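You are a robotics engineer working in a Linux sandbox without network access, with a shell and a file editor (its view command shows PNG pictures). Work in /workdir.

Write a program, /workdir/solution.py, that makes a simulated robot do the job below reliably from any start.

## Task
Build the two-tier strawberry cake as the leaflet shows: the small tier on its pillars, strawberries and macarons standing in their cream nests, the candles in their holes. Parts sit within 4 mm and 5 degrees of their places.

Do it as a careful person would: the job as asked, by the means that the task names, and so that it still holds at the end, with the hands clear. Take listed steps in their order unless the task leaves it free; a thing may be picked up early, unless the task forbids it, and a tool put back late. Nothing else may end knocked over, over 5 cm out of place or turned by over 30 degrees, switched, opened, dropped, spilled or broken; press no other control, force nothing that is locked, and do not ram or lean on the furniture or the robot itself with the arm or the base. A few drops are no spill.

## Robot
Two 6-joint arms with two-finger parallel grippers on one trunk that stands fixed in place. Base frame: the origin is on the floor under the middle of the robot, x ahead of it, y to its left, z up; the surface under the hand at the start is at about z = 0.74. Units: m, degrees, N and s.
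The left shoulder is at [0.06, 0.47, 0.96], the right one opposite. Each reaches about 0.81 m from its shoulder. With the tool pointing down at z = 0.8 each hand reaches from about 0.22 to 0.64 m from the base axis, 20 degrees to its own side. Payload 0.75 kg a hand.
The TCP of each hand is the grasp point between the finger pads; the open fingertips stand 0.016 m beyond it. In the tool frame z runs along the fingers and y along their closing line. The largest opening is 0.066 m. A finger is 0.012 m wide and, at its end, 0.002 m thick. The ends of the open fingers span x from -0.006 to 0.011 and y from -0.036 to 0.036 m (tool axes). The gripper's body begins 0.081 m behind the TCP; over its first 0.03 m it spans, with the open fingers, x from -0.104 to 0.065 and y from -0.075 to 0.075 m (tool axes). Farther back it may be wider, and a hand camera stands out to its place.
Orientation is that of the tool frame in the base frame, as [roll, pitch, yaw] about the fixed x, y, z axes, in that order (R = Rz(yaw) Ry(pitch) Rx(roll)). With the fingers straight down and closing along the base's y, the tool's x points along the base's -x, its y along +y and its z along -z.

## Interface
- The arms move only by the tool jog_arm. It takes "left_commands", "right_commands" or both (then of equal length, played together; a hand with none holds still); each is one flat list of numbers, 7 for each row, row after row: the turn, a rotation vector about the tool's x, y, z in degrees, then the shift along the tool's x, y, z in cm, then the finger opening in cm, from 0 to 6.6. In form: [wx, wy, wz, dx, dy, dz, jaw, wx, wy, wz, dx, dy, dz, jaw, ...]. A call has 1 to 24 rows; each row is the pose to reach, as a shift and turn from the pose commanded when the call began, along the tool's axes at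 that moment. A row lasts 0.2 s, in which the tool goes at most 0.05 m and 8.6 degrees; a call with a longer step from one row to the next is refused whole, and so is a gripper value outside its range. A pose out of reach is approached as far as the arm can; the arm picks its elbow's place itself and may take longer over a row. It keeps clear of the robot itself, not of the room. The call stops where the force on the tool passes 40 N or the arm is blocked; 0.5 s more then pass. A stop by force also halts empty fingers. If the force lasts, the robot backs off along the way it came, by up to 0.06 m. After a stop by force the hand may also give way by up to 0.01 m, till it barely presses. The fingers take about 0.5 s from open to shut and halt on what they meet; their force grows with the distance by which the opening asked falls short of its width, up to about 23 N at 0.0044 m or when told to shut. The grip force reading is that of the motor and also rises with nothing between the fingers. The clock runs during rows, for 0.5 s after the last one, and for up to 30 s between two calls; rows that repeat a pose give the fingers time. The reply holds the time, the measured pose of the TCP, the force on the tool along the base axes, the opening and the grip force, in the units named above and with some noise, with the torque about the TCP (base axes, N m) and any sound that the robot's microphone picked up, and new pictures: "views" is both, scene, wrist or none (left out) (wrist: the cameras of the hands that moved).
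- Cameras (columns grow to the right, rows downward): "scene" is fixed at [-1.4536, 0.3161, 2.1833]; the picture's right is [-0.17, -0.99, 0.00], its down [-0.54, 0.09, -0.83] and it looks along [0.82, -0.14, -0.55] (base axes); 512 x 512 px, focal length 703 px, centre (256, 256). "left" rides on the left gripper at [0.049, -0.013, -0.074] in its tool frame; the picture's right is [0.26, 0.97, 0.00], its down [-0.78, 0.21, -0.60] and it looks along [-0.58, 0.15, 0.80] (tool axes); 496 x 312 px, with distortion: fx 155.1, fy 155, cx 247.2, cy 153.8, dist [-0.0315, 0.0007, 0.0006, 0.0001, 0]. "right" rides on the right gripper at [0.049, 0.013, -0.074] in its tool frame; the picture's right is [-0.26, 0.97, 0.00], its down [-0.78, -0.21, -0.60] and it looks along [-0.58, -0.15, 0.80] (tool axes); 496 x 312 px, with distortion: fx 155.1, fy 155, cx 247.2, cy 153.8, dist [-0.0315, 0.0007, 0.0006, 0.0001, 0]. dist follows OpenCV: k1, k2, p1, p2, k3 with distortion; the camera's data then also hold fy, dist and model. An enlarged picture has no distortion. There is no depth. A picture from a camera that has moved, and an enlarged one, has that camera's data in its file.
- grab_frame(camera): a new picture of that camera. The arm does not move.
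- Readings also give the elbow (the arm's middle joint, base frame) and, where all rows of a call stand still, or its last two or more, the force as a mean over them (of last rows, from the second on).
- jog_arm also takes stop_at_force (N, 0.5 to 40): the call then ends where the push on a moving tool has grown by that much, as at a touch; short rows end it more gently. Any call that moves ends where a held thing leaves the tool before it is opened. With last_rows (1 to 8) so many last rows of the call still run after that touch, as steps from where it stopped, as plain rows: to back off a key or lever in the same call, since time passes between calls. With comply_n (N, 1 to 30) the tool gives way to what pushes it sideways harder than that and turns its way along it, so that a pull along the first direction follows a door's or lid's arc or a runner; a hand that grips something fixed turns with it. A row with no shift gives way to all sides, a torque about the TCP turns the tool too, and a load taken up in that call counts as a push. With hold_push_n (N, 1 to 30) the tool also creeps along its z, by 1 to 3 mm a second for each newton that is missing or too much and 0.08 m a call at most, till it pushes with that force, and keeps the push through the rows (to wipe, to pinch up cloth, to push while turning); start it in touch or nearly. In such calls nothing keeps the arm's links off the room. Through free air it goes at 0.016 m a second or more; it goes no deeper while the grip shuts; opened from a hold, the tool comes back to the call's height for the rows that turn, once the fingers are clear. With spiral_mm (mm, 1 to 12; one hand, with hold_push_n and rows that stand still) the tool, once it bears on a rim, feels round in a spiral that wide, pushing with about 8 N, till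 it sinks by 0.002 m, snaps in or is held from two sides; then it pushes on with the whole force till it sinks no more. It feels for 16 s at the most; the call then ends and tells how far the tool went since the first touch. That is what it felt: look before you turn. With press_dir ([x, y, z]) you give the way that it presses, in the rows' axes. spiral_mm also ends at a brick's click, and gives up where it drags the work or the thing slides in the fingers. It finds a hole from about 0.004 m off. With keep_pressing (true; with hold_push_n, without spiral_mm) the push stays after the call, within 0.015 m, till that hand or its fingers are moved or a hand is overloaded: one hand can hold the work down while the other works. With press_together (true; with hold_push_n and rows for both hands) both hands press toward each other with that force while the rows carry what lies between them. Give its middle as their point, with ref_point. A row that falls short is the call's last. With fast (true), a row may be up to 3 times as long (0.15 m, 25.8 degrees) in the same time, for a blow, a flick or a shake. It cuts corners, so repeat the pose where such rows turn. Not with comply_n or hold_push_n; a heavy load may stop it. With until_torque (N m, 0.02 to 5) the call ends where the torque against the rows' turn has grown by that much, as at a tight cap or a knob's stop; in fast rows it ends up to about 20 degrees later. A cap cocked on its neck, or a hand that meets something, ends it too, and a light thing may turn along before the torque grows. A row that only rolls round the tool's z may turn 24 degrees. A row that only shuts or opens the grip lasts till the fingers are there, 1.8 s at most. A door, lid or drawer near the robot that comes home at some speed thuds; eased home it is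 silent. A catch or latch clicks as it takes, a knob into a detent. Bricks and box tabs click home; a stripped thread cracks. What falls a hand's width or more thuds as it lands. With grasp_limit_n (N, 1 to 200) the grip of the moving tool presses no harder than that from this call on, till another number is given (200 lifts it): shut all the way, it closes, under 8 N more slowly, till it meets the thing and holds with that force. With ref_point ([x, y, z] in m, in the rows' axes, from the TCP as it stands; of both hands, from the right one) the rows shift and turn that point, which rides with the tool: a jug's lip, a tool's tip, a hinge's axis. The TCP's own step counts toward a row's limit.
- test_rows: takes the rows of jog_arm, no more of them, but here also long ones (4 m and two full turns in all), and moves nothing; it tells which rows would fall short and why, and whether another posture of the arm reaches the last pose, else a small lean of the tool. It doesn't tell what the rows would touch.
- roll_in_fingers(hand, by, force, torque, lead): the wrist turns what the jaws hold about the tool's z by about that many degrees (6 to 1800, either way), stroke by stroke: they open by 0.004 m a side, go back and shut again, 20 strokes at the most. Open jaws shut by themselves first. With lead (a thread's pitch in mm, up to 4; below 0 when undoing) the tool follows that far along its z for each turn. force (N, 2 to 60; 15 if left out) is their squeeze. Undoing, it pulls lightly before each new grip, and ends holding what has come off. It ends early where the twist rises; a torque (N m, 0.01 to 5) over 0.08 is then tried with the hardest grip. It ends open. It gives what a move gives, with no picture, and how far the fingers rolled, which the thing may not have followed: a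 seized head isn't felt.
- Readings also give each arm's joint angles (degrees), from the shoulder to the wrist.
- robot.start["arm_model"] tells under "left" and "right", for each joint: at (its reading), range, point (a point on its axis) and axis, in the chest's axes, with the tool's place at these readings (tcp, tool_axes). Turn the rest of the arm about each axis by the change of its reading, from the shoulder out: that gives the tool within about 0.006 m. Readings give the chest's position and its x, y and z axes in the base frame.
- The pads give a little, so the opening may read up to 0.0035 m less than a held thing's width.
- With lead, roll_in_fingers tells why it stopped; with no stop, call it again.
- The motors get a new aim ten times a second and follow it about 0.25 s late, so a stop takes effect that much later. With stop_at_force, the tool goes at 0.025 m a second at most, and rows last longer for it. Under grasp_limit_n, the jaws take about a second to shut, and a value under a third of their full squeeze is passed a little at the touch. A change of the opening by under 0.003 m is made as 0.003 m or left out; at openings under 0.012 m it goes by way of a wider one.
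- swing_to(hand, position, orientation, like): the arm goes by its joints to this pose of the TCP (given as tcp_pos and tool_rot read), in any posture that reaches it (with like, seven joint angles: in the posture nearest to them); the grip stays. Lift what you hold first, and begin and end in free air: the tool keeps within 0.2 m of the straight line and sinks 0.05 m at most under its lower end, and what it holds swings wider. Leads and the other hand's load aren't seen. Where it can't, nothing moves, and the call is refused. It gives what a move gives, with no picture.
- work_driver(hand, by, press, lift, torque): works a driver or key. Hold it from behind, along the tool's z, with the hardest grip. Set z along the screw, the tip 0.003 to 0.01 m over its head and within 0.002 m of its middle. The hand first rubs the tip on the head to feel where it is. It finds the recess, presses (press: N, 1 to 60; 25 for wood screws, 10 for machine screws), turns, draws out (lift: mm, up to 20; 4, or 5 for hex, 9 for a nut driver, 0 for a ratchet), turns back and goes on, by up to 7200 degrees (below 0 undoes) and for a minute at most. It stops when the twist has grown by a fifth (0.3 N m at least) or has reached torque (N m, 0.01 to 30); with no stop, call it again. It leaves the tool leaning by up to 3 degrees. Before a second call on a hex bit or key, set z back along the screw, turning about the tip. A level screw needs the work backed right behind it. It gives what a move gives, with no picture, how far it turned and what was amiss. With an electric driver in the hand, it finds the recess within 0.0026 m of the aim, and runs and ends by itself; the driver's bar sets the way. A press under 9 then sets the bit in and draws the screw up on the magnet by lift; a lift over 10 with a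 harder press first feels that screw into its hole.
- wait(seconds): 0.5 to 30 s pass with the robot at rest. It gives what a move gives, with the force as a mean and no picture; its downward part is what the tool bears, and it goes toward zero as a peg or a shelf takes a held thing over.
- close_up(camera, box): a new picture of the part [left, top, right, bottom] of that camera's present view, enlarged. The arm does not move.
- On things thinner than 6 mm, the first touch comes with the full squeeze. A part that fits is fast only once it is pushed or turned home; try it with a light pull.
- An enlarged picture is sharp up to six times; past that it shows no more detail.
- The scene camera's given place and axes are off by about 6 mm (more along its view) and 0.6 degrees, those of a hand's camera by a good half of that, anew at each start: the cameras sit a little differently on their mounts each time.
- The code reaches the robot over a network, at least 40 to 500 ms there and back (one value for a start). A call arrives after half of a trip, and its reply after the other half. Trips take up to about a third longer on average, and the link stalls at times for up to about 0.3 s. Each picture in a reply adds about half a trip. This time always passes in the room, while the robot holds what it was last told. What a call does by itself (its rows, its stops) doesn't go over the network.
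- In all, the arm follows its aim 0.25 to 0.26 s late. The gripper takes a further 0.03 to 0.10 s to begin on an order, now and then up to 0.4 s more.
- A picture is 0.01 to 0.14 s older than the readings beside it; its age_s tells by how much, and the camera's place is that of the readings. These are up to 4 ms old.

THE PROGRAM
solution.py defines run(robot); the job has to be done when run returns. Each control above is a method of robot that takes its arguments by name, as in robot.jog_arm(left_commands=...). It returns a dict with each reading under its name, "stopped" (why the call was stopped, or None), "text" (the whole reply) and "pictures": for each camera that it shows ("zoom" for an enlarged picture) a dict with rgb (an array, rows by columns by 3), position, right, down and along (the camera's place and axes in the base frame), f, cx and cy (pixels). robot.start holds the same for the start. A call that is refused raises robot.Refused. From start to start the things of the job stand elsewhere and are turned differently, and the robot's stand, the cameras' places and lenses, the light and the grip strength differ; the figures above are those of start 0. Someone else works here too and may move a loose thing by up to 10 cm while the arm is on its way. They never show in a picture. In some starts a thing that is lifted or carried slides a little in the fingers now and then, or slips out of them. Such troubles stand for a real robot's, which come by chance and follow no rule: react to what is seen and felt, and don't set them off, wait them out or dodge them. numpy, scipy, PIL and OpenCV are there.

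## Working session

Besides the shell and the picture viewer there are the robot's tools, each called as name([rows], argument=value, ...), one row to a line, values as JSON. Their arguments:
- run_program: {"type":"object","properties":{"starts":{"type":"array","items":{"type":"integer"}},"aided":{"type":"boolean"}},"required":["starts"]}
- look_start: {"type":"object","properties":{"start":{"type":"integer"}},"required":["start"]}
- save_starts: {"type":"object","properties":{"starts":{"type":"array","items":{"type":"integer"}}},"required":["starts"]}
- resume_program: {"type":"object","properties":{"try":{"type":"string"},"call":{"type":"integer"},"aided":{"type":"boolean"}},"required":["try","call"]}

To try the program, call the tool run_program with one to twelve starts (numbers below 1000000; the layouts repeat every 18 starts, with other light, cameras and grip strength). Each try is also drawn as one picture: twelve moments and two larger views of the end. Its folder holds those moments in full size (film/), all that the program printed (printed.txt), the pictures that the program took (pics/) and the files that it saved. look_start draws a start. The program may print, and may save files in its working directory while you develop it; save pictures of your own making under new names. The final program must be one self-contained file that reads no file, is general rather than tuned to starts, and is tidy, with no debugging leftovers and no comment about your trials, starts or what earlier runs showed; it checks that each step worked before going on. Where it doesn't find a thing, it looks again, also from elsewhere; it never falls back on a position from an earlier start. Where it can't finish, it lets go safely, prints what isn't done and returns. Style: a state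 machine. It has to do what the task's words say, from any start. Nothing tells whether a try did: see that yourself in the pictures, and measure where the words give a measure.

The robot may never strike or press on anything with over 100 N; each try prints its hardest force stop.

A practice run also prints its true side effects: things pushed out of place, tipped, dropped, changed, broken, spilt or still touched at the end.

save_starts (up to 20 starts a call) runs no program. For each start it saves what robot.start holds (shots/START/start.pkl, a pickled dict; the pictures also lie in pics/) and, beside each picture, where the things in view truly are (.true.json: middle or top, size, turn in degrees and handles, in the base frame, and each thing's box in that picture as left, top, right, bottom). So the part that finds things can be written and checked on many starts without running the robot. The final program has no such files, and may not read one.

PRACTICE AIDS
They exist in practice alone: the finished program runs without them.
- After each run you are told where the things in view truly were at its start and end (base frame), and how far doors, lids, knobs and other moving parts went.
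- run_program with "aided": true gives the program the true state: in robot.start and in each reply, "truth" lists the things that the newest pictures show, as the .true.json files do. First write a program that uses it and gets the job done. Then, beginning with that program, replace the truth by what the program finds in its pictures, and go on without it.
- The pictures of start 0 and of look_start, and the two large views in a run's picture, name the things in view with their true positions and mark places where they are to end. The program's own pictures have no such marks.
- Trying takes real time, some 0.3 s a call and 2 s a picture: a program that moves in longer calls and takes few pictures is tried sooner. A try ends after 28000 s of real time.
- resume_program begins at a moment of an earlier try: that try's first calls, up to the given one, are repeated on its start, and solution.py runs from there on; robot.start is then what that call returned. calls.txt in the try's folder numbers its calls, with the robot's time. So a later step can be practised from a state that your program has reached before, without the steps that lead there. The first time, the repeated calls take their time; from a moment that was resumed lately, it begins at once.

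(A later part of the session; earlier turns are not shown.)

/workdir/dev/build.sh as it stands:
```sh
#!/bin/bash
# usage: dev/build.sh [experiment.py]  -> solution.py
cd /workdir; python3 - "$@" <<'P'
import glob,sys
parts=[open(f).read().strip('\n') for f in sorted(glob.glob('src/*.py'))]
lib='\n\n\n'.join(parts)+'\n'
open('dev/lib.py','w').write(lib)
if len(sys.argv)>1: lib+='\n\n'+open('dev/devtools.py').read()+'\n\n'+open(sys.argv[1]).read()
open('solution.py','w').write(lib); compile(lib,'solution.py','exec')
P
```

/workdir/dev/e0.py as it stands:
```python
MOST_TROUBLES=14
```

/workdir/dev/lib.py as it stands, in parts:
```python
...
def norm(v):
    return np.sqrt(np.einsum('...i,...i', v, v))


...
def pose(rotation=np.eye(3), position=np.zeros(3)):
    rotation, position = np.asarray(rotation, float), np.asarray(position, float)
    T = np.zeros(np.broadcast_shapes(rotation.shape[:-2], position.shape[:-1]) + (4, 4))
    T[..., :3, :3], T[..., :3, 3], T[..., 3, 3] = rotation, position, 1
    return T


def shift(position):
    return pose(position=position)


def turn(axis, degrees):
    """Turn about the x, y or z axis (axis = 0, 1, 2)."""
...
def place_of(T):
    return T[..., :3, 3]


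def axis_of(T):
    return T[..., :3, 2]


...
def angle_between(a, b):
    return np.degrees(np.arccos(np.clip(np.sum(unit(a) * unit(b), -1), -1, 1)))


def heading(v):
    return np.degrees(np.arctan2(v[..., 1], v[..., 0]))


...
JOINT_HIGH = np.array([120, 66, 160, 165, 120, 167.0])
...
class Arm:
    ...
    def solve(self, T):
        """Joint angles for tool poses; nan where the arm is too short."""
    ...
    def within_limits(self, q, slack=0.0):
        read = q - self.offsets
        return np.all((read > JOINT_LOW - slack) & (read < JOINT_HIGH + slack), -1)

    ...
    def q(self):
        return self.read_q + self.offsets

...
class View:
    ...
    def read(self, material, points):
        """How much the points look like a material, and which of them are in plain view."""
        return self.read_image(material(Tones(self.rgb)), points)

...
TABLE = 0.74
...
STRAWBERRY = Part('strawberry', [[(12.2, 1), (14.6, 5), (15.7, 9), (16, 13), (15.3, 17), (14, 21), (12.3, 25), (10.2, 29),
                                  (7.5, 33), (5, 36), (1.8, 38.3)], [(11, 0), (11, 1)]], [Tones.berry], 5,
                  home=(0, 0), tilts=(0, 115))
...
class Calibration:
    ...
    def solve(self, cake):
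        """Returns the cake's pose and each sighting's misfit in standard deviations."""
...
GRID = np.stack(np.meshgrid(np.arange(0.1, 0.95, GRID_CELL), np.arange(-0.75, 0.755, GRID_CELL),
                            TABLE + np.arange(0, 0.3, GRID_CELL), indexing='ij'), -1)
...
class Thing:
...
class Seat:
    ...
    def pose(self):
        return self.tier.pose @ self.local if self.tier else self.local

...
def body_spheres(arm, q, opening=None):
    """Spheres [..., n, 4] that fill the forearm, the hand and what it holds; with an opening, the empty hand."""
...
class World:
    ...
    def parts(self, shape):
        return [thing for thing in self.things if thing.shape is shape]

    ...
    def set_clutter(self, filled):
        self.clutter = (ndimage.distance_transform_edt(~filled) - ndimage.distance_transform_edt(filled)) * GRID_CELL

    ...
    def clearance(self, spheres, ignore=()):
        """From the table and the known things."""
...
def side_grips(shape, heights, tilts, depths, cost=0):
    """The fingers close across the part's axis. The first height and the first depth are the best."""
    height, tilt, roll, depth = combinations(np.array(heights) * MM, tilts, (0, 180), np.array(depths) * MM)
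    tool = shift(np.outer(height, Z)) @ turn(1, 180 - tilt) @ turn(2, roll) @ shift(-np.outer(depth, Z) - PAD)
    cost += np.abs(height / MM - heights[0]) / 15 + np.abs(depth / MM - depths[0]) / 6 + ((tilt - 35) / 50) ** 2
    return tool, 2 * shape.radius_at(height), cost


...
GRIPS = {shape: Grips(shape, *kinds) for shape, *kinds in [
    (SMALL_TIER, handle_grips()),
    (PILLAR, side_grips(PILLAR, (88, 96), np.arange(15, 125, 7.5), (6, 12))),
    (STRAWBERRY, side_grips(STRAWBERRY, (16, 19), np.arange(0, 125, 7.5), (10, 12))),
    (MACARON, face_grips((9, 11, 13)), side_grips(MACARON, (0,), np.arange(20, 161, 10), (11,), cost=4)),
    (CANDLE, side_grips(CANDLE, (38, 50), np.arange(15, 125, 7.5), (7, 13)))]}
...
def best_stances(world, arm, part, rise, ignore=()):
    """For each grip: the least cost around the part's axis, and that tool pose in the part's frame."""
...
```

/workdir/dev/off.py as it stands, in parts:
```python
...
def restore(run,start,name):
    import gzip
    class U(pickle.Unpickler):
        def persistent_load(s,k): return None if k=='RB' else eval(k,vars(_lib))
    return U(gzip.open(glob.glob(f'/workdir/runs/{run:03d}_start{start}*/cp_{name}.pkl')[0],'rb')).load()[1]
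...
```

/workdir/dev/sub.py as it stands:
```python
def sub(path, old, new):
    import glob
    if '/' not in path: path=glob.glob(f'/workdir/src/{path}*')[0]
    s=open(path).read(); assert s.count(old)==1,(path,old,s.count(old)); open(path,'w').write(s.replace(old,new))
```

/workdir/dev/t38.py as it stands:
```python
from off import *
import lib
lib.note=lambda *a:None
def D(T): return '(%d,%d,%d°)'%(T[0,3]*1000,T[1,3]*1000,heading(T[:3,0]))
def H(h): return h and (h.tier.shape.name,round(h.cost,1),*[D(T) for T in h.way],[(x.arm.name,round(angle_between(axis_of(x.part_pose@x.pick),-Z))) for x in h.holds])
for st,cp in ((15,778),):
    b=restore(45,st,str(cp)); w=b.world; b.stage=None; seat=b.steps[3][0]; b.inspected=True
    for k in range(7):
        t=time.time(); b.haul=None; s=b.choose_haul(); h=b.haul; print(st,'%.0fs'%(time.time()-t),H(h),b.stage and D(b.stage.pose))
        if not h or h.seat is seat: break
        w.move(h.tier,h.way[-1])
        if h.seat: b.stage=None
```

```bash
cd /workdir/dev; python3 - <<'E'
import pickle,glob
s=pickle.load(open(glob.glob('/workdir/shots/*/start.pkl')[0],'rb')); m=s['arm_model']['left']
print(m['range'])
E
cat > t44.py <<'E'
exec(open('t38.py').read().split('for st,cp')[0])
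b=restore(53,10,'813'); w=b.world; seat=b.steps[4][0]
p=[p for p in w.parts(STRAWBERRY) if not p.seat][0]; arm=w.arms[0]; print(arm.offsets,[np.round(place_of(r.pose)*1000) for r in w.racks if r.pose[1,3]>0] if hasattr(w.racks[0],'pose') else w.racks)
tool,wd,c=side_grips(STRAWBERRY,(16,19,22,25),np.arange(30,90,2.5),(10,12)); tilt=angle_between(axis_of(tool),-Z); T=turn(2,np.arange(0,360,5))
tools=(p.pose@(T[:,None]@tool)).reshape(-1,4,4); tl=np.tile(tilt,len(T)); q=arm.solve(tools); r=q-arm.offsets
for hi in (66,68,70):
    lib.JOINT_HIGH[1]=hi
    ok=arm.within_limits(q); sp=body_spheres(arm,q[ok],np.full(ok.sum(),.045)); g=w.clearance(sp,ignore=(p,))*1000
    print(hi,ok.sum())
    for k in np.argsort(-g)[:3]: print('  ',g[k].round(1),tl[ok][k].round(),r[ok][k].round(),(place_of(tools[ok][k])*1000).round(),(sp[k,:,2]-sp[k,:,3]).min()*1000-740)
E
timeout 300 python3 t44.py; cat ../src/60_search.py
```

```text
[[-175.0, 175.0], [-104.0, 70.0], [0.0, 0.0], [2.0, 178.0], [-175.0, 175.0], [-105.0, 126.0], [-175.0, 175.0]]
[ 0.35  0.22 -0.16 -1.73 -0.17  5.12] [array([598., 311., 740.]), array([599., 207., 740.]), array([599., 155., 740.]), array([598., 258., 740.])]
66 80
   16.1 50.0 [ 24.  66.  50. -19.  13.  16.] [724. 181. 774.] 16.05109500860499
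   16.0 50.0 [ 23.  65.  51.   4.  13. -10.] [724. 182. 774.] 15.995463126756931
   15.9 50.0 [ 22.  66.  50.  24.  14. -34.] [724. 182. 774.] 15.946224705338295
68 635
   16.2 48.0 [ 27.  68.  44. -34.  24.  38.] [724. 180. 774.] 16.214980289415735
   16.2 50.0 [ 27.  67.  47. -43.  21.  47.] [723. 180. 774.] 16.179800148914183
   16.1 48.0 [ 26.  67.  46. -26.  20.  27.] [724. 180. 774.] 16.14848068345725
70 1212
   17.3 40.0 [ 22.  70.  37.   9.  32. 161.] [722. 184. 771.] 17.336320424417522
   16.9 43.0 [ 21.  69.  40.  19.  29. 148.] [722. 185. 770.] 17.278876460491688
   16.4 43.0 [ 22.  68.  42.  11.  27. 159.] [722. 184. 770.] 17.3232238075708
# ---------------------------------------------------------------------------
# Finding things in pictures
# ---------------------------------------------------------------------------

def directions(spacing):
    """Unit vectors all around, about that many degrees apart."""
    tilts = np.linspace(0, 180, int(180 / spacing) + 1)
    return np.vstack([np.sin(tilt) * circle(int(np.sin(tilt) * 360 / spacing) + 1) + np.cos(tilt) * Z
                      for tilt in np.radians(tilts)])


def likely_poses(shape, views, low, high, axes, cell):
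    """Poses in a box, best first, at which the shape is filled with its colour and the space around it is not."""
    points = lattice(low - shape.size / 2 * np.array([1, 1, 0]), high + shape.size / 2, cell).astype(np.float32)
    colour = vote(views, shape.materials[0], points)
    radius, z = shape.pieces[0].T
    centre = (z[0] + z[-1]) / 2 * Z
    rings = [(np.interp(level, z, radius), level * Z - centre) for level in np.linspace(z[0], z[-1], 9)[1:-1]]
    core = np.vstack([max(r - 0.003, 0.001) * circle(4, 40 * k) + at for k, (r, at) in enumerate(rings)])
    halo = np.vstack([(r + 0.009) * circle(4, 40 * k) + at for k, (r, at) in enumerate(rings)])
    promise = colour - 0.5 * ndimage.uniform_filter(colour, int((4 * radius.max() + 0.02) / cell))
    promise *= np.all((points >= low) & (points <= high), -1)
    seeds = np.argsort(-promise, axis=None)[:min(np.sum(promise > 0.25), 4000)]
    seeds = np.column_stack(np.unravel_index(seeds, promise.shape))
    frames = frame_along(axes)

    def mean_colour(offsets):
        cells = np.clip(seeds[:, None] + np.round(offsets / cell).astype(int), 0, np.array(colour.shape) - 1)
        return colour[cells[..., 0], cells[..., 1], cells[..., 2]].mean(1)

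    scores = np.array([mean_colour(apply(T, core)) - 0.6 * mean_colour(apply(T, halo)) for T in frames])
    order = np.argsort(-scores.max(0))[:np.sum(scores.max(0) > 0.2)]
    return shift(points[tuple(seeds[order].T)]) @ frames[scores.argmax(0)[order]] @ shift(-centre)


def best_views(views, shape, T, count=6):
    shown = [view for view in views if view.shows(apply(T, shape.skin)).mean() > 0.5]
    return sorted(shown, key=lambda view: norm(place_of(view.camera) - place_of(T)) / view.f)[:count]


def fit_at_home(shape, guess, views, reach=6.0):
    """Fit a part that stands as parts do at the start: in its rack, or upright on the table or the board."""
    return Fit(shape, guess, views, (5, 5, 0.7, 1, 1, 10), reach, floor=TABLE + (shape.rack.top if shape.rack else 0))


def fit_anyhow(world, shape, guess, views):
    """The part near a guess and how well it fits: at home if that explains the pictures about as well."""
    views, middle = best_views(views, shape, guess), apply(guess, [shape.middle])[0]
    core = np.mean(shape.pieces[0][[0, -1], 1]) * Z
    turns = turn(0, [0] if shape.flips else [0, 180])
    if shape is STRAWBERRY:
        turns = invert(pose(guess[:3, :3])) @ turn(2, np.arange(0, 360, 60)) @ turn(1, 100)
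    fits = [Fit(shape, start, views, (6, 6, 6, 25, 25, 25), reach=6) for start in guess @ shift(core) @ turns @ shift(-core)]
    loose = max(fits, key=lambda fit: fit.support)
    height = shape.home if shape.rack else world.ground(middle)
    home = fit_at_home(shape, shift([*middle[:2], height]) @ turn(2, heading(axis_of(loose.pose))) @ turn(1, shape.tilt), views)
    if home.support + 0.06 > loose.support:
        return Thing(shape, home.pose, at_home=True), home.support + 0.06
    return Thing(shape, loose.pose), loose.support


def find_parts(world, shape, views, low, high, count):
    """Up to count parts in a box that aren't known yet, the surest first."""
    def is_new(poses):
        spheres = as_spheres(apply(poses, [shape.middle]))
        letdowns = np.sum(norm(spheres[..., :3] - np.reshape(world.phantoms, (-1, 3))) < 0.015, -1)
        return ((world.clearance(spheres, ignore=world.racks) > 0.4 * min(shape.pieces[0][:, 0].max(), 0.01))
                & (world.clutter_clearance(spheres) > -0.012) & (letdowns < 2))

    axes = np.vstack([Z, directions(14 if shape.size > 0.03 else 40)])
    poses = likely_poses(shape, views, low, high, axes, 0.005 if norm(high - low) > 0.5 else 0.004)
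    poses, found = poses[is_new(poses)], []
    while len(poses) and len(found) < 2 * count + 2:
        thing, support = fit_anyhow(world, shape, poses[0], views)
        found.append((support * is_new(thing.pose[None])[0], thing))
        middles = apply(poses, [shape.middle])[:, 0]
        poses = poses[(Thing(shape, poses[0]).distance(middles) > 0.012) & (thing.distance(middles) > 0.012)]
    parts = []
    for support, thing in sorted(found, key=lambda entry: -entry[0]):
        if support > 0.55 and all(other.distance(thing.middle) > 0.004 for other in parts):
            parts.append(thing)
    return parts[:count]


def find_small_tier(world, views):
    """Its pose on the table."""
    poses = likely_poses(SMALL_TIER, views, np.array([0.2, -0.56, 0.775]), np.array([0.8, 0.56, 0.785]), Z[None], 0.008)
    places = place_of(poses[world.cake.distance(place_of(poses)) > 0.05])
    for _ in range(4):
        if len(places):
            fit = fit_small_tier(shift([*places[0, :2], TABLE - SMALL_TIER.foot]), views)
            if fit.support > 0.5:
                return fit.pose
            places = places[norm(places - places[0]) > 0.03]
    raise Trouble('the small tier is nowhere to be seen')


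def fit_small_tier(guess, views):
    """The dark holes and the pale handles tell how it is turned; then its edges are fitted."""
    views = best_views(views, SMALL_TIER, guess)
    guess = Fit(SMALL_TIER, guess, views, (8, 8, 1, 0.01, 0.01, 0.01), reach=8).pose
    poses = guess @ turn(2, np.arange(0, 360, 3))
    handles = np.array([[x, y, z] for x, z in ((81, -25), (-81, -25), (73, -48), (-73, -48)) for y in (-9, 0, 9)]) * MM
    score = (vote(views, Tones.hole, apply(poses, place_of(CANDLE_HOLES) - MM * Z)).mean(1)
             + vote(views, Tones.white, apply(poses, handles)).mean(1))
    return Fit(SMALL_TIER, poses[np.argmax(score)], views, (4, 4, 1, 0.3, 0.3, 5), reach=3)


def find_boards(views, cake):
    """The white board that the strawberries came on: the largest white patch that wood surrounds."""
    cell = 0.005
    points = lattice((0.2, -0.6, TABLE + BOARD_HEIGHT), (0.8, 0.6, TABLE + BOARD_HEIGHT), cell)[:, :, 0]
    white = (vote(views, Tones.white, points) + vote(views, Tones.berry, points) > 0.6) & (cake.distance(points) > 0.015)
    labels, count = ndimage.label(ndimage.binary_opening(white, np.ones((7, 7))))
    boards = []
    for patch in (labels == k + 1 for k in range(count)):
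        border = ndimage.binary_dilation(patch, iterations=4) & ~ndimage.binary_dilation(patch, iterations=2)
        if patch.sum() * cell ** 2 > 0.012 and np.mean(vote(views, Tones.wood, points[border]) > 0.4) > 0.65:
            centre, size, yaw = cv2.minAreaRect(np.float32(points[patch][:, :2]))
            half = np.array(size) / 2 / MM + 4
            boards.append(Thing(Block((*-half, 0), (*half, BOARD_HEIGHT / MM)), shift([*centre, TABLE]) @ turn(2, yaw)))
    return boards


def carve_clutter(views, things):
    """Space is free where a camera saw the table or a known thing through it. The rest is jars and the like."""
    free = GRID[..., 2] > TABLE + TALLEST
    for view in views:
        tones = Tones(view.rgb)
        known = np.any([view.cover(apply(thing.pose, thing.shape.skin)) for thing in things], 0)
        ours = np.max([tones.white(), tones.icing(), tones.berry(), tones.macaron(), tones.candle()], 0)
        explained = ndimage.uniform_filter(np.float32(tones.wood() + known * ours > 0.5), 5)
        seen_through, shown = view.read_image(explained, GRID)
        free |= shown & (seen_through > 0.8)
    standing = ~free & (np.cumsum(~free, 2) > 0.6 * np.arange(1, free.shape[2] + 1))
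    heights = ndimage.grey_opening((standing * (GRID[..., 2] - TABLE + GRID_CELL / 2)).max(2), 3)
    return GRID[..., 2] - TABLE < np.where(heights > 0.05, ndimage.grey_dilation(heights, 3), -1)[..., None]
```

```bash
cd /workdir/dev; cat > t45.py <<'E'
exec(open('t38.py').read().split('for st,cp')[0])
import json
b=restore(53,10,'813'); w=b.world; arm=w.arms[0]
far=[]
for st in range(18):
    S={}
    for f in glob.glob(f'/workdir/shots/{st}/pics/*.true.json')+glob.glob(f'/workdir/shots/{st}/*.true.json'):
        d=json.load(open(f)); d=d if isinstance(d,list) else d.get('things',d)
        for t in d:
            if 'straw' in t['name']: c=np.array(t.get('middle',t.get('centre'))); S[tuple(c.round(3))]=min(norm(c[:2]-a.shoulder[:2]) for a in w.arms)
    k=max(S,key=S.get); far.append((st,len(S),round(S[k]*1000)))
print(far)
w.things=w.things[:3]; w.set_clutter(GRID[...,2]<TABLE-1+0*GRID[...,2]); w.clutter[:]=1
G=GRIPS[STRAWBERRY]; tilt=angle_between(axis_of(G.tool),-Z)
for hi in (66,68.5):
  lib.JOINT_HIGH[1]=hi
  for r in (.72,.73,.74,.75,.76,.77):
    p=Thing(STRAWBERRY,shift([.06+r*.92,.47-r*.392,TABLE])); c,l=best_stances(w,arm,p,.021); print(hi,r,c.min().round(1),sorted(set(tilt[np.isfinite(c)].round().astype(int).tolist())))
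E
timeout 300 python3 t45.py
```

```text
[(0, 5, 664), (1, 5, 689), (2, 5, 635), (3, 5, 595), (4, 5, 577), (5, 5, 645), (6, 5, 621), (7, 5, 702), (8, 5, 688), (9, 4, 648), (10, 5, 733), (11, 5, 689), (12, 5, 698), (13, 5, 675), (14, 5, 655), (15, 5, 673), (16, 5, 702), (17, 4, 537)]
66 0.72 0.6 [45, 52, 60]
66 0.73 2.0 [52, 60]
66 0.74 inf []
66 0.75 inf []
66 0.76 inf []
66 0.77 inf []
68.5 0.72 0.1 [45, 52, 60]
68.5 0.73 0.6 [45, 52, 60]
68.5 0.74 2.0 [52, 60]
68.5 0.75 inf []
68.5 0.76 inf []
68.5 0.77 inf []
```

```bash
cd /workdir/dev; python3 - <<'E'
from sub import sub
sub('20',"JOINT_HIGH = np.array([120, 66, 160,","JOINT_HIGH = np.array([120, 68.5, 160,")
sub('70','''    return (np.maximum(40 - q[..., 2], 0) / 7 + np.maximum(28 - q[..., 4], 0) / 9
''','''    return (np.maximum(q[..., 1] - 64, 0) / 2 + np.maximum(40 - q[..., 2], 0) / 7 + np.maximum(28 - q[..., 4], 0) / 9
''')
sub('70',"np.arange(0, 125, 7.5), (10, 12))),","np.arange(0, 125, 7.5), (10, 12)),\n     side_grips(STRAWBERRY, (19, 22), np.arange(45, 68, 3.75), (13.5,), cost=4)),")
E
./build.sh; timeout 100 python3 t45.py | tail -5; cat > v.py <<'E'
# final check of a run from the truth in the logs: worst offsets per kind
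from off import *
import re
run=int(sys.argv[1])
for d in sorted(glob.glob(f'/workdir/runs/{run:03d}_start*')):
    st=d.split('start')[1]; seen=[]
    f=open(d+'/log.pkl','rb')
    while True:
        try: e=pickle.load(f)
        except Exception: break
        if e[0]=='call' and e[4].get('truth'): seen.append(e[4]['truth'])
    cake=[t for T in seen for t in T if 'large' in t['name']][-1]; c=np.array(cake['centre']); last={}
    for T in seen[::-1]:
        k=[t for t in T if 'large' in t['name']]
        if k and norm(np.array(k[0]['centre'])-c)>.0015: break
        for t in T:
            p=np.array(t['centre'])-c
            if norm(p[:2])<.11 and 'large' not in t['name']: last.setdefault((t['name'],round(((heading(p)-cake['yaw'])%360)/ (45 if 'candle' not in t['name'] else 18))%(8 if 'candle' not in t['name'] else 20) if norm(p[:2])>.02 else -1),t)
    out={}
    for (n,k),t in last.items(): out.setdefault(n.split()[-1],[]).append((t.get('tilt'),round((t['yaw']-cake['yaw']+45)%90-45) if 'maca' in n or 'tier' in n else ''))
    print(st,{n:' '.join(f'{a}/{b}' if b!='' else str(a) for a,b in v) for n,v in out.items()})
E
timeout 500 python3 v.py 53
```

```text
68.5 0.73 2.2 [45, 49, 52, 56, 60, 64]
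68.5 0.74 3.5 [52, 56, 60, 64]
68.5 0.75 inf []
68.5 0.76 inf []
68.5 0.77 inf []
0 {'tier': '0/0 2/2', 'pillar': '0 0 0 0', 'candle': '0 0 0 0 0 1 0 1', 'strawberry': '0 0 0 0 0'}
10 {'tier': '0/0 1/2', 'pillar': '1 1 1 1', 'strawberry': '0 0 0 0'}
15 {'tier': '0/0 0/-3', 'pillar': '0 0 0 0', 'candle': '0 0 0 0 0 1 1 2', 'strawberry': '0 0 0 0 0 2'}
2 {'tier': '0/0 0/0', 'pillar': '0 0 0 0', 'candle': '0 0 0 0 0 1 3 2 1', 'strawberry': '0 0 0 0 0'}
4 {'tier': '0/0 0/0', 'pillar': '0 0 0 0', 'candle': '0 0 0 0 0 1 1', 'strawberry': '0 0 0 0 0'}
5 {'tier': '0/1 0/1', 'pillar': '0 0 0 0', 'candle': '0 0 0 0 0 1 1', 'strawberry': '0 0 0 0 0 2', 'macaron': '90/0 90/-13 90/0 90/-13'}
8 {'tier': '0/0 2/3', 'pillar': '0 0 0 0', 'candle': '0 0 0 0 0 1 1', 'strawberry': '0 0 0 0 0'}
9 {'tier': '0/1 1/0', 'pillar': '0 0 0 0', 'candle': '0 0 0 0 0 0', 'strawberry': '0 0 0 0 0', 'macaron': '90/0 90/0'}
```

```bash
cd /workdir; cat src/65_looking.py
```

```text
# ---------------------------------------------------------------------------
# Looking round the table and over the cake
# ---------------------------------------------------------------------------

PARTS = STRAWBERRY, MACARON, CANDLE, PILLAR
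BENCH = np.array([[0.2, -0.56, 0.745], [0.8, 0.56, 0.81]])
SURVEY = [(0.33, 0.05, 60), (0.62, 0.08, 120), (0.7, 0.25, 170), (0.68, 0.48, 200), (0.45, 0.5, 250), (0.45, 0.28, 0),
          (0.3, 0.35, 300), (0.55, 0.35, 110)]      # x, y and the bearing of the camera, for the left arm


class Astray(Trouble):
    """A thing is not where it was believed to be."""

    def __init__(self, thing):
        super().__init__(f'the {thing.shape.name} is not where it was')
        self.thing = thing


def nearest_arm(world, point):
    """The nearest arm whose hand is free."""
    return min(world.arms, key=lambda arm: (arm.held is not None, norm(point - arm.shoulder)))


def wide_views(world, arm, target, direction):
    world.travel(world.other(arm), PARK)
    world.post(arm, target, (0.3, 0.38), lambda q, side: norm(side - direction) + norm(q - PARK) / 400, lowest=35,
               ignore=world.things)
    return [arm.look((0, 0, 260, 164)), arm.look((236, 0, 496, 164))]


def survey(world, veer, seek_tier):
    """Pictures of the whole table, from bearings turned by veer. Finds the small tier and what stands in the way."""
    views = []
    for arm in world.arms[::-1]:
        for x, y, bearing in SURVEY:
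            mirror = np.array([1, arm.side, 1])
            views += wide_views(world, arm, mirror * [x, y, TABLE], mirror * unit(circle(1, bearing + veer)[0] + 1.5 * Z))
    if world.small_tier is None:
        world.small_tier = Thing(SMALL_TIER, find_small_tier(world, views))
        world.things.append(world.small_tier)
    elif seek_tier:
        world.small_tier.pose = find_small_tier(world, views)
    if not world.boards:
        world.boards = find_boards(views, world.cake)
        world.things += world.boards
    inner = (np.abs(GRID[:, :, 0, 0] - 0.44) < 0.2) & (np.abs(GRID[:, :, 0, 1]) < 0.43)
    for attempt in range(5):
        filled = carve_clutter(views, world.things[len(ROBOT_BODY):])
        for tier in (world.cake, world.small_tier):
            filled &= norm((GRID - tier.middle)[..., :2]) > tier.shape.radius + 0.015
        labels, count = ndimage.label(filled.any(2) & inner)
        if count == 0 or attempt == 4:
            break
        spot = GRID[:, :, 0][labels == 1 + attempt % count].mean(0)
        views += wide_views(world, nearest_arm(world, spot), spot, unit(circle(1, 180 + 100 * attempt)[0] + 2 * Z))
    world.set_clutter(filled)
    note('views', views)
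    return views


def add_part(world, part):
    """Note a part that was found, with the rack or the seat that it stands in."""
    note('found', part)
    world.things.append(part)
    part.measured = part.at_home and bool(part.shape.rack)
    if part.measured and all(norm((rack.middle - part.middle)[:2]) > 0.015 for rack in world.racks):
        world.racks.append(Thing(part.shape.rack, shift([*part.middle[:2], TABLE])))
        world.things.append(world.racks[-1])
    for seat in world.seats:
        if seat.shape is part.shape and not seat.part and Thing(seat.shape, seat.pose).distance(part.middle) < 0:
            part.seat, seat.part = seat, part if seat.fits(part.pose) else None


def lookouts(world, arm, target, radius, count, ignore=(), lowest=20):
    """Takes a camera to one side of a place after another, as unlike each other as the arm can manage."""
    points, sides = target + np.vstack([0 * Z, np.clip(radius - 0.04, 0, 0.08) * circle(4)]), [Z]

    def cost(q, side):
        apart = np.minimum(angle_between(side[:, None], np.array(sides)).min(1), 60)
        return norm(q - arm.q) / 400 + np.abs(side[:, 2] - 0.55) / 2 - apart / 40

    world.travel(world.other(arm), PARK)
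    for _ in range(count):
        world.post(arm, points, (0.13 + radius, 0.2 + radius), cost, lowest, ignore)
        sides.append(unit(place_of(arm.tool @ arm.mount) - target))
        yield arm


def close_views(world, target, radius, count, ignore=(), lowest=20):
    arm = nearest_arm(world, target)
    return [world.look(arm, target, radius) for _ in lookouts(world, arm, target, radius, count, ignore, lowest)]


def seek_parts(world, shapes, near, span):
    """Look for missing parts within span of a point; returns the ones found."""
    if span < 0.05:
        views = close_views(world, near, span + shapes[0].size, 3, ignore=world.racks)
    else:
        views = close_views(world, near, span + 0.02, 4, ignore=world.things, lowest=42)
    tops = [place_of(tier.pose)[2] for tier in (world.cake, world.small_tier) if tier.distance(near) < span]
    low, high = np.append(near[:2] - span, TABLE + 0.004), np.append(near[:2] + span, max([TABLE + 0.025, *tops]) + 0.045)
    note('views', views)
    found = []
    for shape in shapes:
        for part in find_parts(world, shape, views, low, high, 1 if span < 0.05 else world.missing(shape)):
            add_part(world, part)
            found.append(part)
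    return found


def anchor(world, arm, tier, point):
    """The correction of a hand's pose that makes its camera see a tier, about a point, where it is known to be."""
    for _ in range(2):
        view = world.masked(world.look(arm, (point + place_of(tier.pose)) / 2, 0.075), tier)
        fit = Fit(tier.shape, tier.pose, [view], (2, 2, 1.5, 0.4, 0.4, 0.6), reach=4, slop=(0.05, 0.02), frame=tier.pose)
        note('anchor ' + arm.name, fit, tier.pose)
        if fit.shown.sum() < 25:
            return np.eye(4)
        if fit.support > 0.35:
            return tier.pose @ invert(fit.pose)
    raise Astray(tier)


def anchored_view(world, arm, seat, thing):
    """A picture of a thing in or over a seat, with the camera's pose as seen from the seat's tier."""
    view = world.look(arm, thing.middle, thing.shape.size + 0.014)
    view.camera = anchor(world, arm, seat.tier, seat.entry) @ view.camera
    return view


def locate_cake(world):
    """Measure the large tier anew; returns how far it is from where it was believed to be."""
    cake, before = world.cake, place_of(world.cake.pose)
    for arm in lookouts(world, nearest_arm(world, before), before, 0.13, 4, ignore=world.things, lowest=60):
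        view = world.look(arm, before, 0.14)
        fit = fit_cake(world.masked(view, cake), cake.pose)
        if not fit:
            yaws = heading(cake.pose[:3, 0]) + np.arange(-44, 45, 4)
            guess = spot_cake(world.look(arm, before, 0.24), before, 0.12, yaws)
            with world.supposing(cake, guess):
                fit = fit_cake(world.masked(world.look(arm, place_of(guess), 0.14), cake), guess)
        if fit:
            note('cake', fit, cake.pose)
            world.move(cake, shift([*place_of(fit.pose)[:2], before[2]]) @ turn(2, heading(fit.pose[:3, 0])))
            return place_of(cake.pose) - before
    raise Trouble('the large tier cannot be made out')


def locate_small_tier(world):
    """Measure the small tier on the table anew: where it is believed to be, or farther and farther round there."""
    tier = world.small_tier
    guess, views = shift([*tier.middle[:2], TABLE - SMALL_TIER.foot]) @ turn(2, heading(tier.pose[:3, 0])), []
    for radius, count in ((0.1, 2), (0.18, 3), (0.2, 3)):
        views += close_views(world, place_of(guess), radius, count, ignore=world.things, lowest=50)
        fit = fit_small_tier(guess, views)
        note('small', fit, guess)
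        if fit.support > 0.65 and norm(place_of(fit.pose) - place_of(guess)) < 0.03:
            unseat(tier)
            tier.pose = fit.pose
            return
        if len(views) > 2:
            guess = find_small_tier(world, views)
    raise Trouble('the small tier cannot be made out')


def fit_in_seat(world, part, views):
    seat = part.seat
    views = [world.masked(view, part, seat.tier) for view in views]
    if part is world.small_tier:
        guesses = [part.pose, *shift(0.012 * circle(6) + 0.008 * Z) @ seat.pose]
        return max((Fit(part.shape, guess, views, (6, 6, 6, 4, 4, 4), reach=8, slop=(0.3, 0.1)) for guess in guesses),
                   key=lambda fit: fit.support - fit.moved)
    return Fit(part.shape, seat.pose, views, (4, 4, 4, 6, 6, 6), reach=5, floor=seat.entry[2] + MM, slop=(0.3, 0.1))


def check_seat(world, part, views):
    """Judge a part in its seat by some views; in doubt, by more from other sides. Returns whether it sits well."""
    seat, fit = part.seat, views and fit_in_seat(world, part, views)
    note('seat', fit, seat.pose)
    if not (fit and fit.support > 0.55 and seat.fits(fit.pose)):
        arm = nearest_arm(world, part.middle)
        sides = lookouts(world, arm, part.middle + 0.01 * Z, part.shape.size, 3, ignore=(part, seat.tier), lowest=25)
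        fit = fit_in_seat(world, part, [anchored_view(world, arm, seat, part) for _ in sides])
        note('seat again', fit, seat.pose)
    if fit.support < 0.5:
        raise Astray(part)
    seat.part = part if seat.fits(fit.pose) else None
    if part is world.small_tier or not seat.part:
        world.move(part, fit.pose)
    return bool(seat.part)


def inspect_cake(world):
    """Look the cake over from all sides and judge every part on it."""
    cake, views = world.cake, []
    tiers = [tier for tier in (cake, world.small_tier) if tier is cake or tier.seat]
    for arm in world.arms:
        for _ in lookouts(world, arm, place_of(cake.pose) + 0.03 * Z, 0.11, 2, ignore=world.things, lowest=30):
            for tier in tiers:
                view = world.look(arm, place_of(tier.pose) + 0.02 * Z, tier.shape.radius)
                view.camera = anchor(world, arm, tier, place_of(tier.pose)) @ view.camera
                views.append((tier, view))
    for part in world.stack(cake)[1:]:
        if part.shape is not PILLAR or len(tiers) == 1:
            check_seat(world, part, best_views([view for tier, view in views if tier is part.seat.tier], part.shape, part.pose))
```

View /workdir/runs/053_start15/film.png

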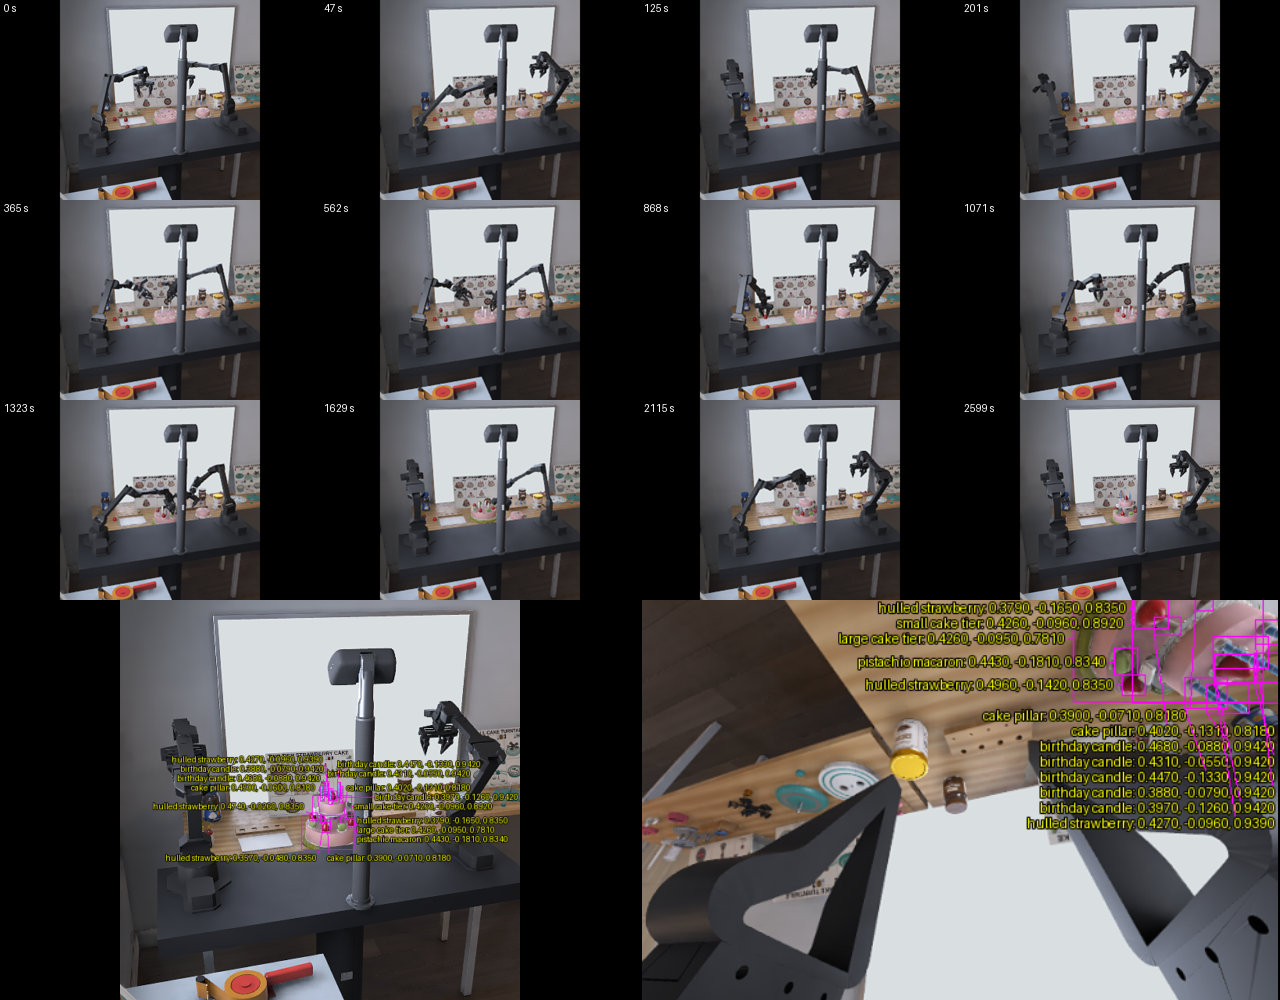

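```bash
cd /workdir; ls start0 start0/pics runs/053_start15/film | head -40; python3 -c "
import json,glob
d=json.load(open(glob.glob('/workdir/shots/0/**/*scene*.true.json',recursive=True)[0])); print(type(d)); print(json.dumps(d)[:700])"
```

```text
runs/053_start15/film:
00_0s.png
01_47s.png
02_125s.png
03_201s.png
04_365s.png
05_562s.png
06_868s.png
07_1071s.png
08_1323s.png
09_1629s.png
10_2115s.png
11_2599s.png

start0:
pics

start0/pics:
000_left.json
000_left.png
000_right.json
000_right.png
000_scene.json
000_scene.png
<class 'dict'>
{"time_s": 0.0, "things": [{"name": "large cake tier", "centre": [0.545, 0.018, 0.781], "size": [0.26, 0.26, 0.082], "yaw": -92.0, "tilt": 0, "foot_top_z": [0.74, 0.822], "box": [210, 251, 284, 308]}, {"name": "small cake tier", "centre": [0.382, -0.251, 0.774], "size": [0.168, 0.134, 0.068], "yaw": -52.0, "tilt": 0, "foot_top_z": [0.74, 0.808], "box": [315, 282, 353, 316]}, {"name": "cake pillar", "centre": [0.578, -0.243, 0.798], "size": [0.014, 0.014, 0.104], "yaw": -82.0, "tilt": 0, "foot_top_z": [0.746, 0.85]}, {"name": "cake pillar", "centre": [0.585, -0.295, 0.798], "size": [0.014, 0.014, 0.104], "yaw": -82.0, "tilt": 0, "foot_top_z": [0.746, 0.85], "box": [329, 245, 334, 267]}, {"nam
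```

```bash
cd /workdir; dev/build.sh dev/e0.py; df -h /workdir | tail -1; du -sh runs
```

```text
/dev/vda        252G  6.6G   75G   9% /
5.2G	runs
```

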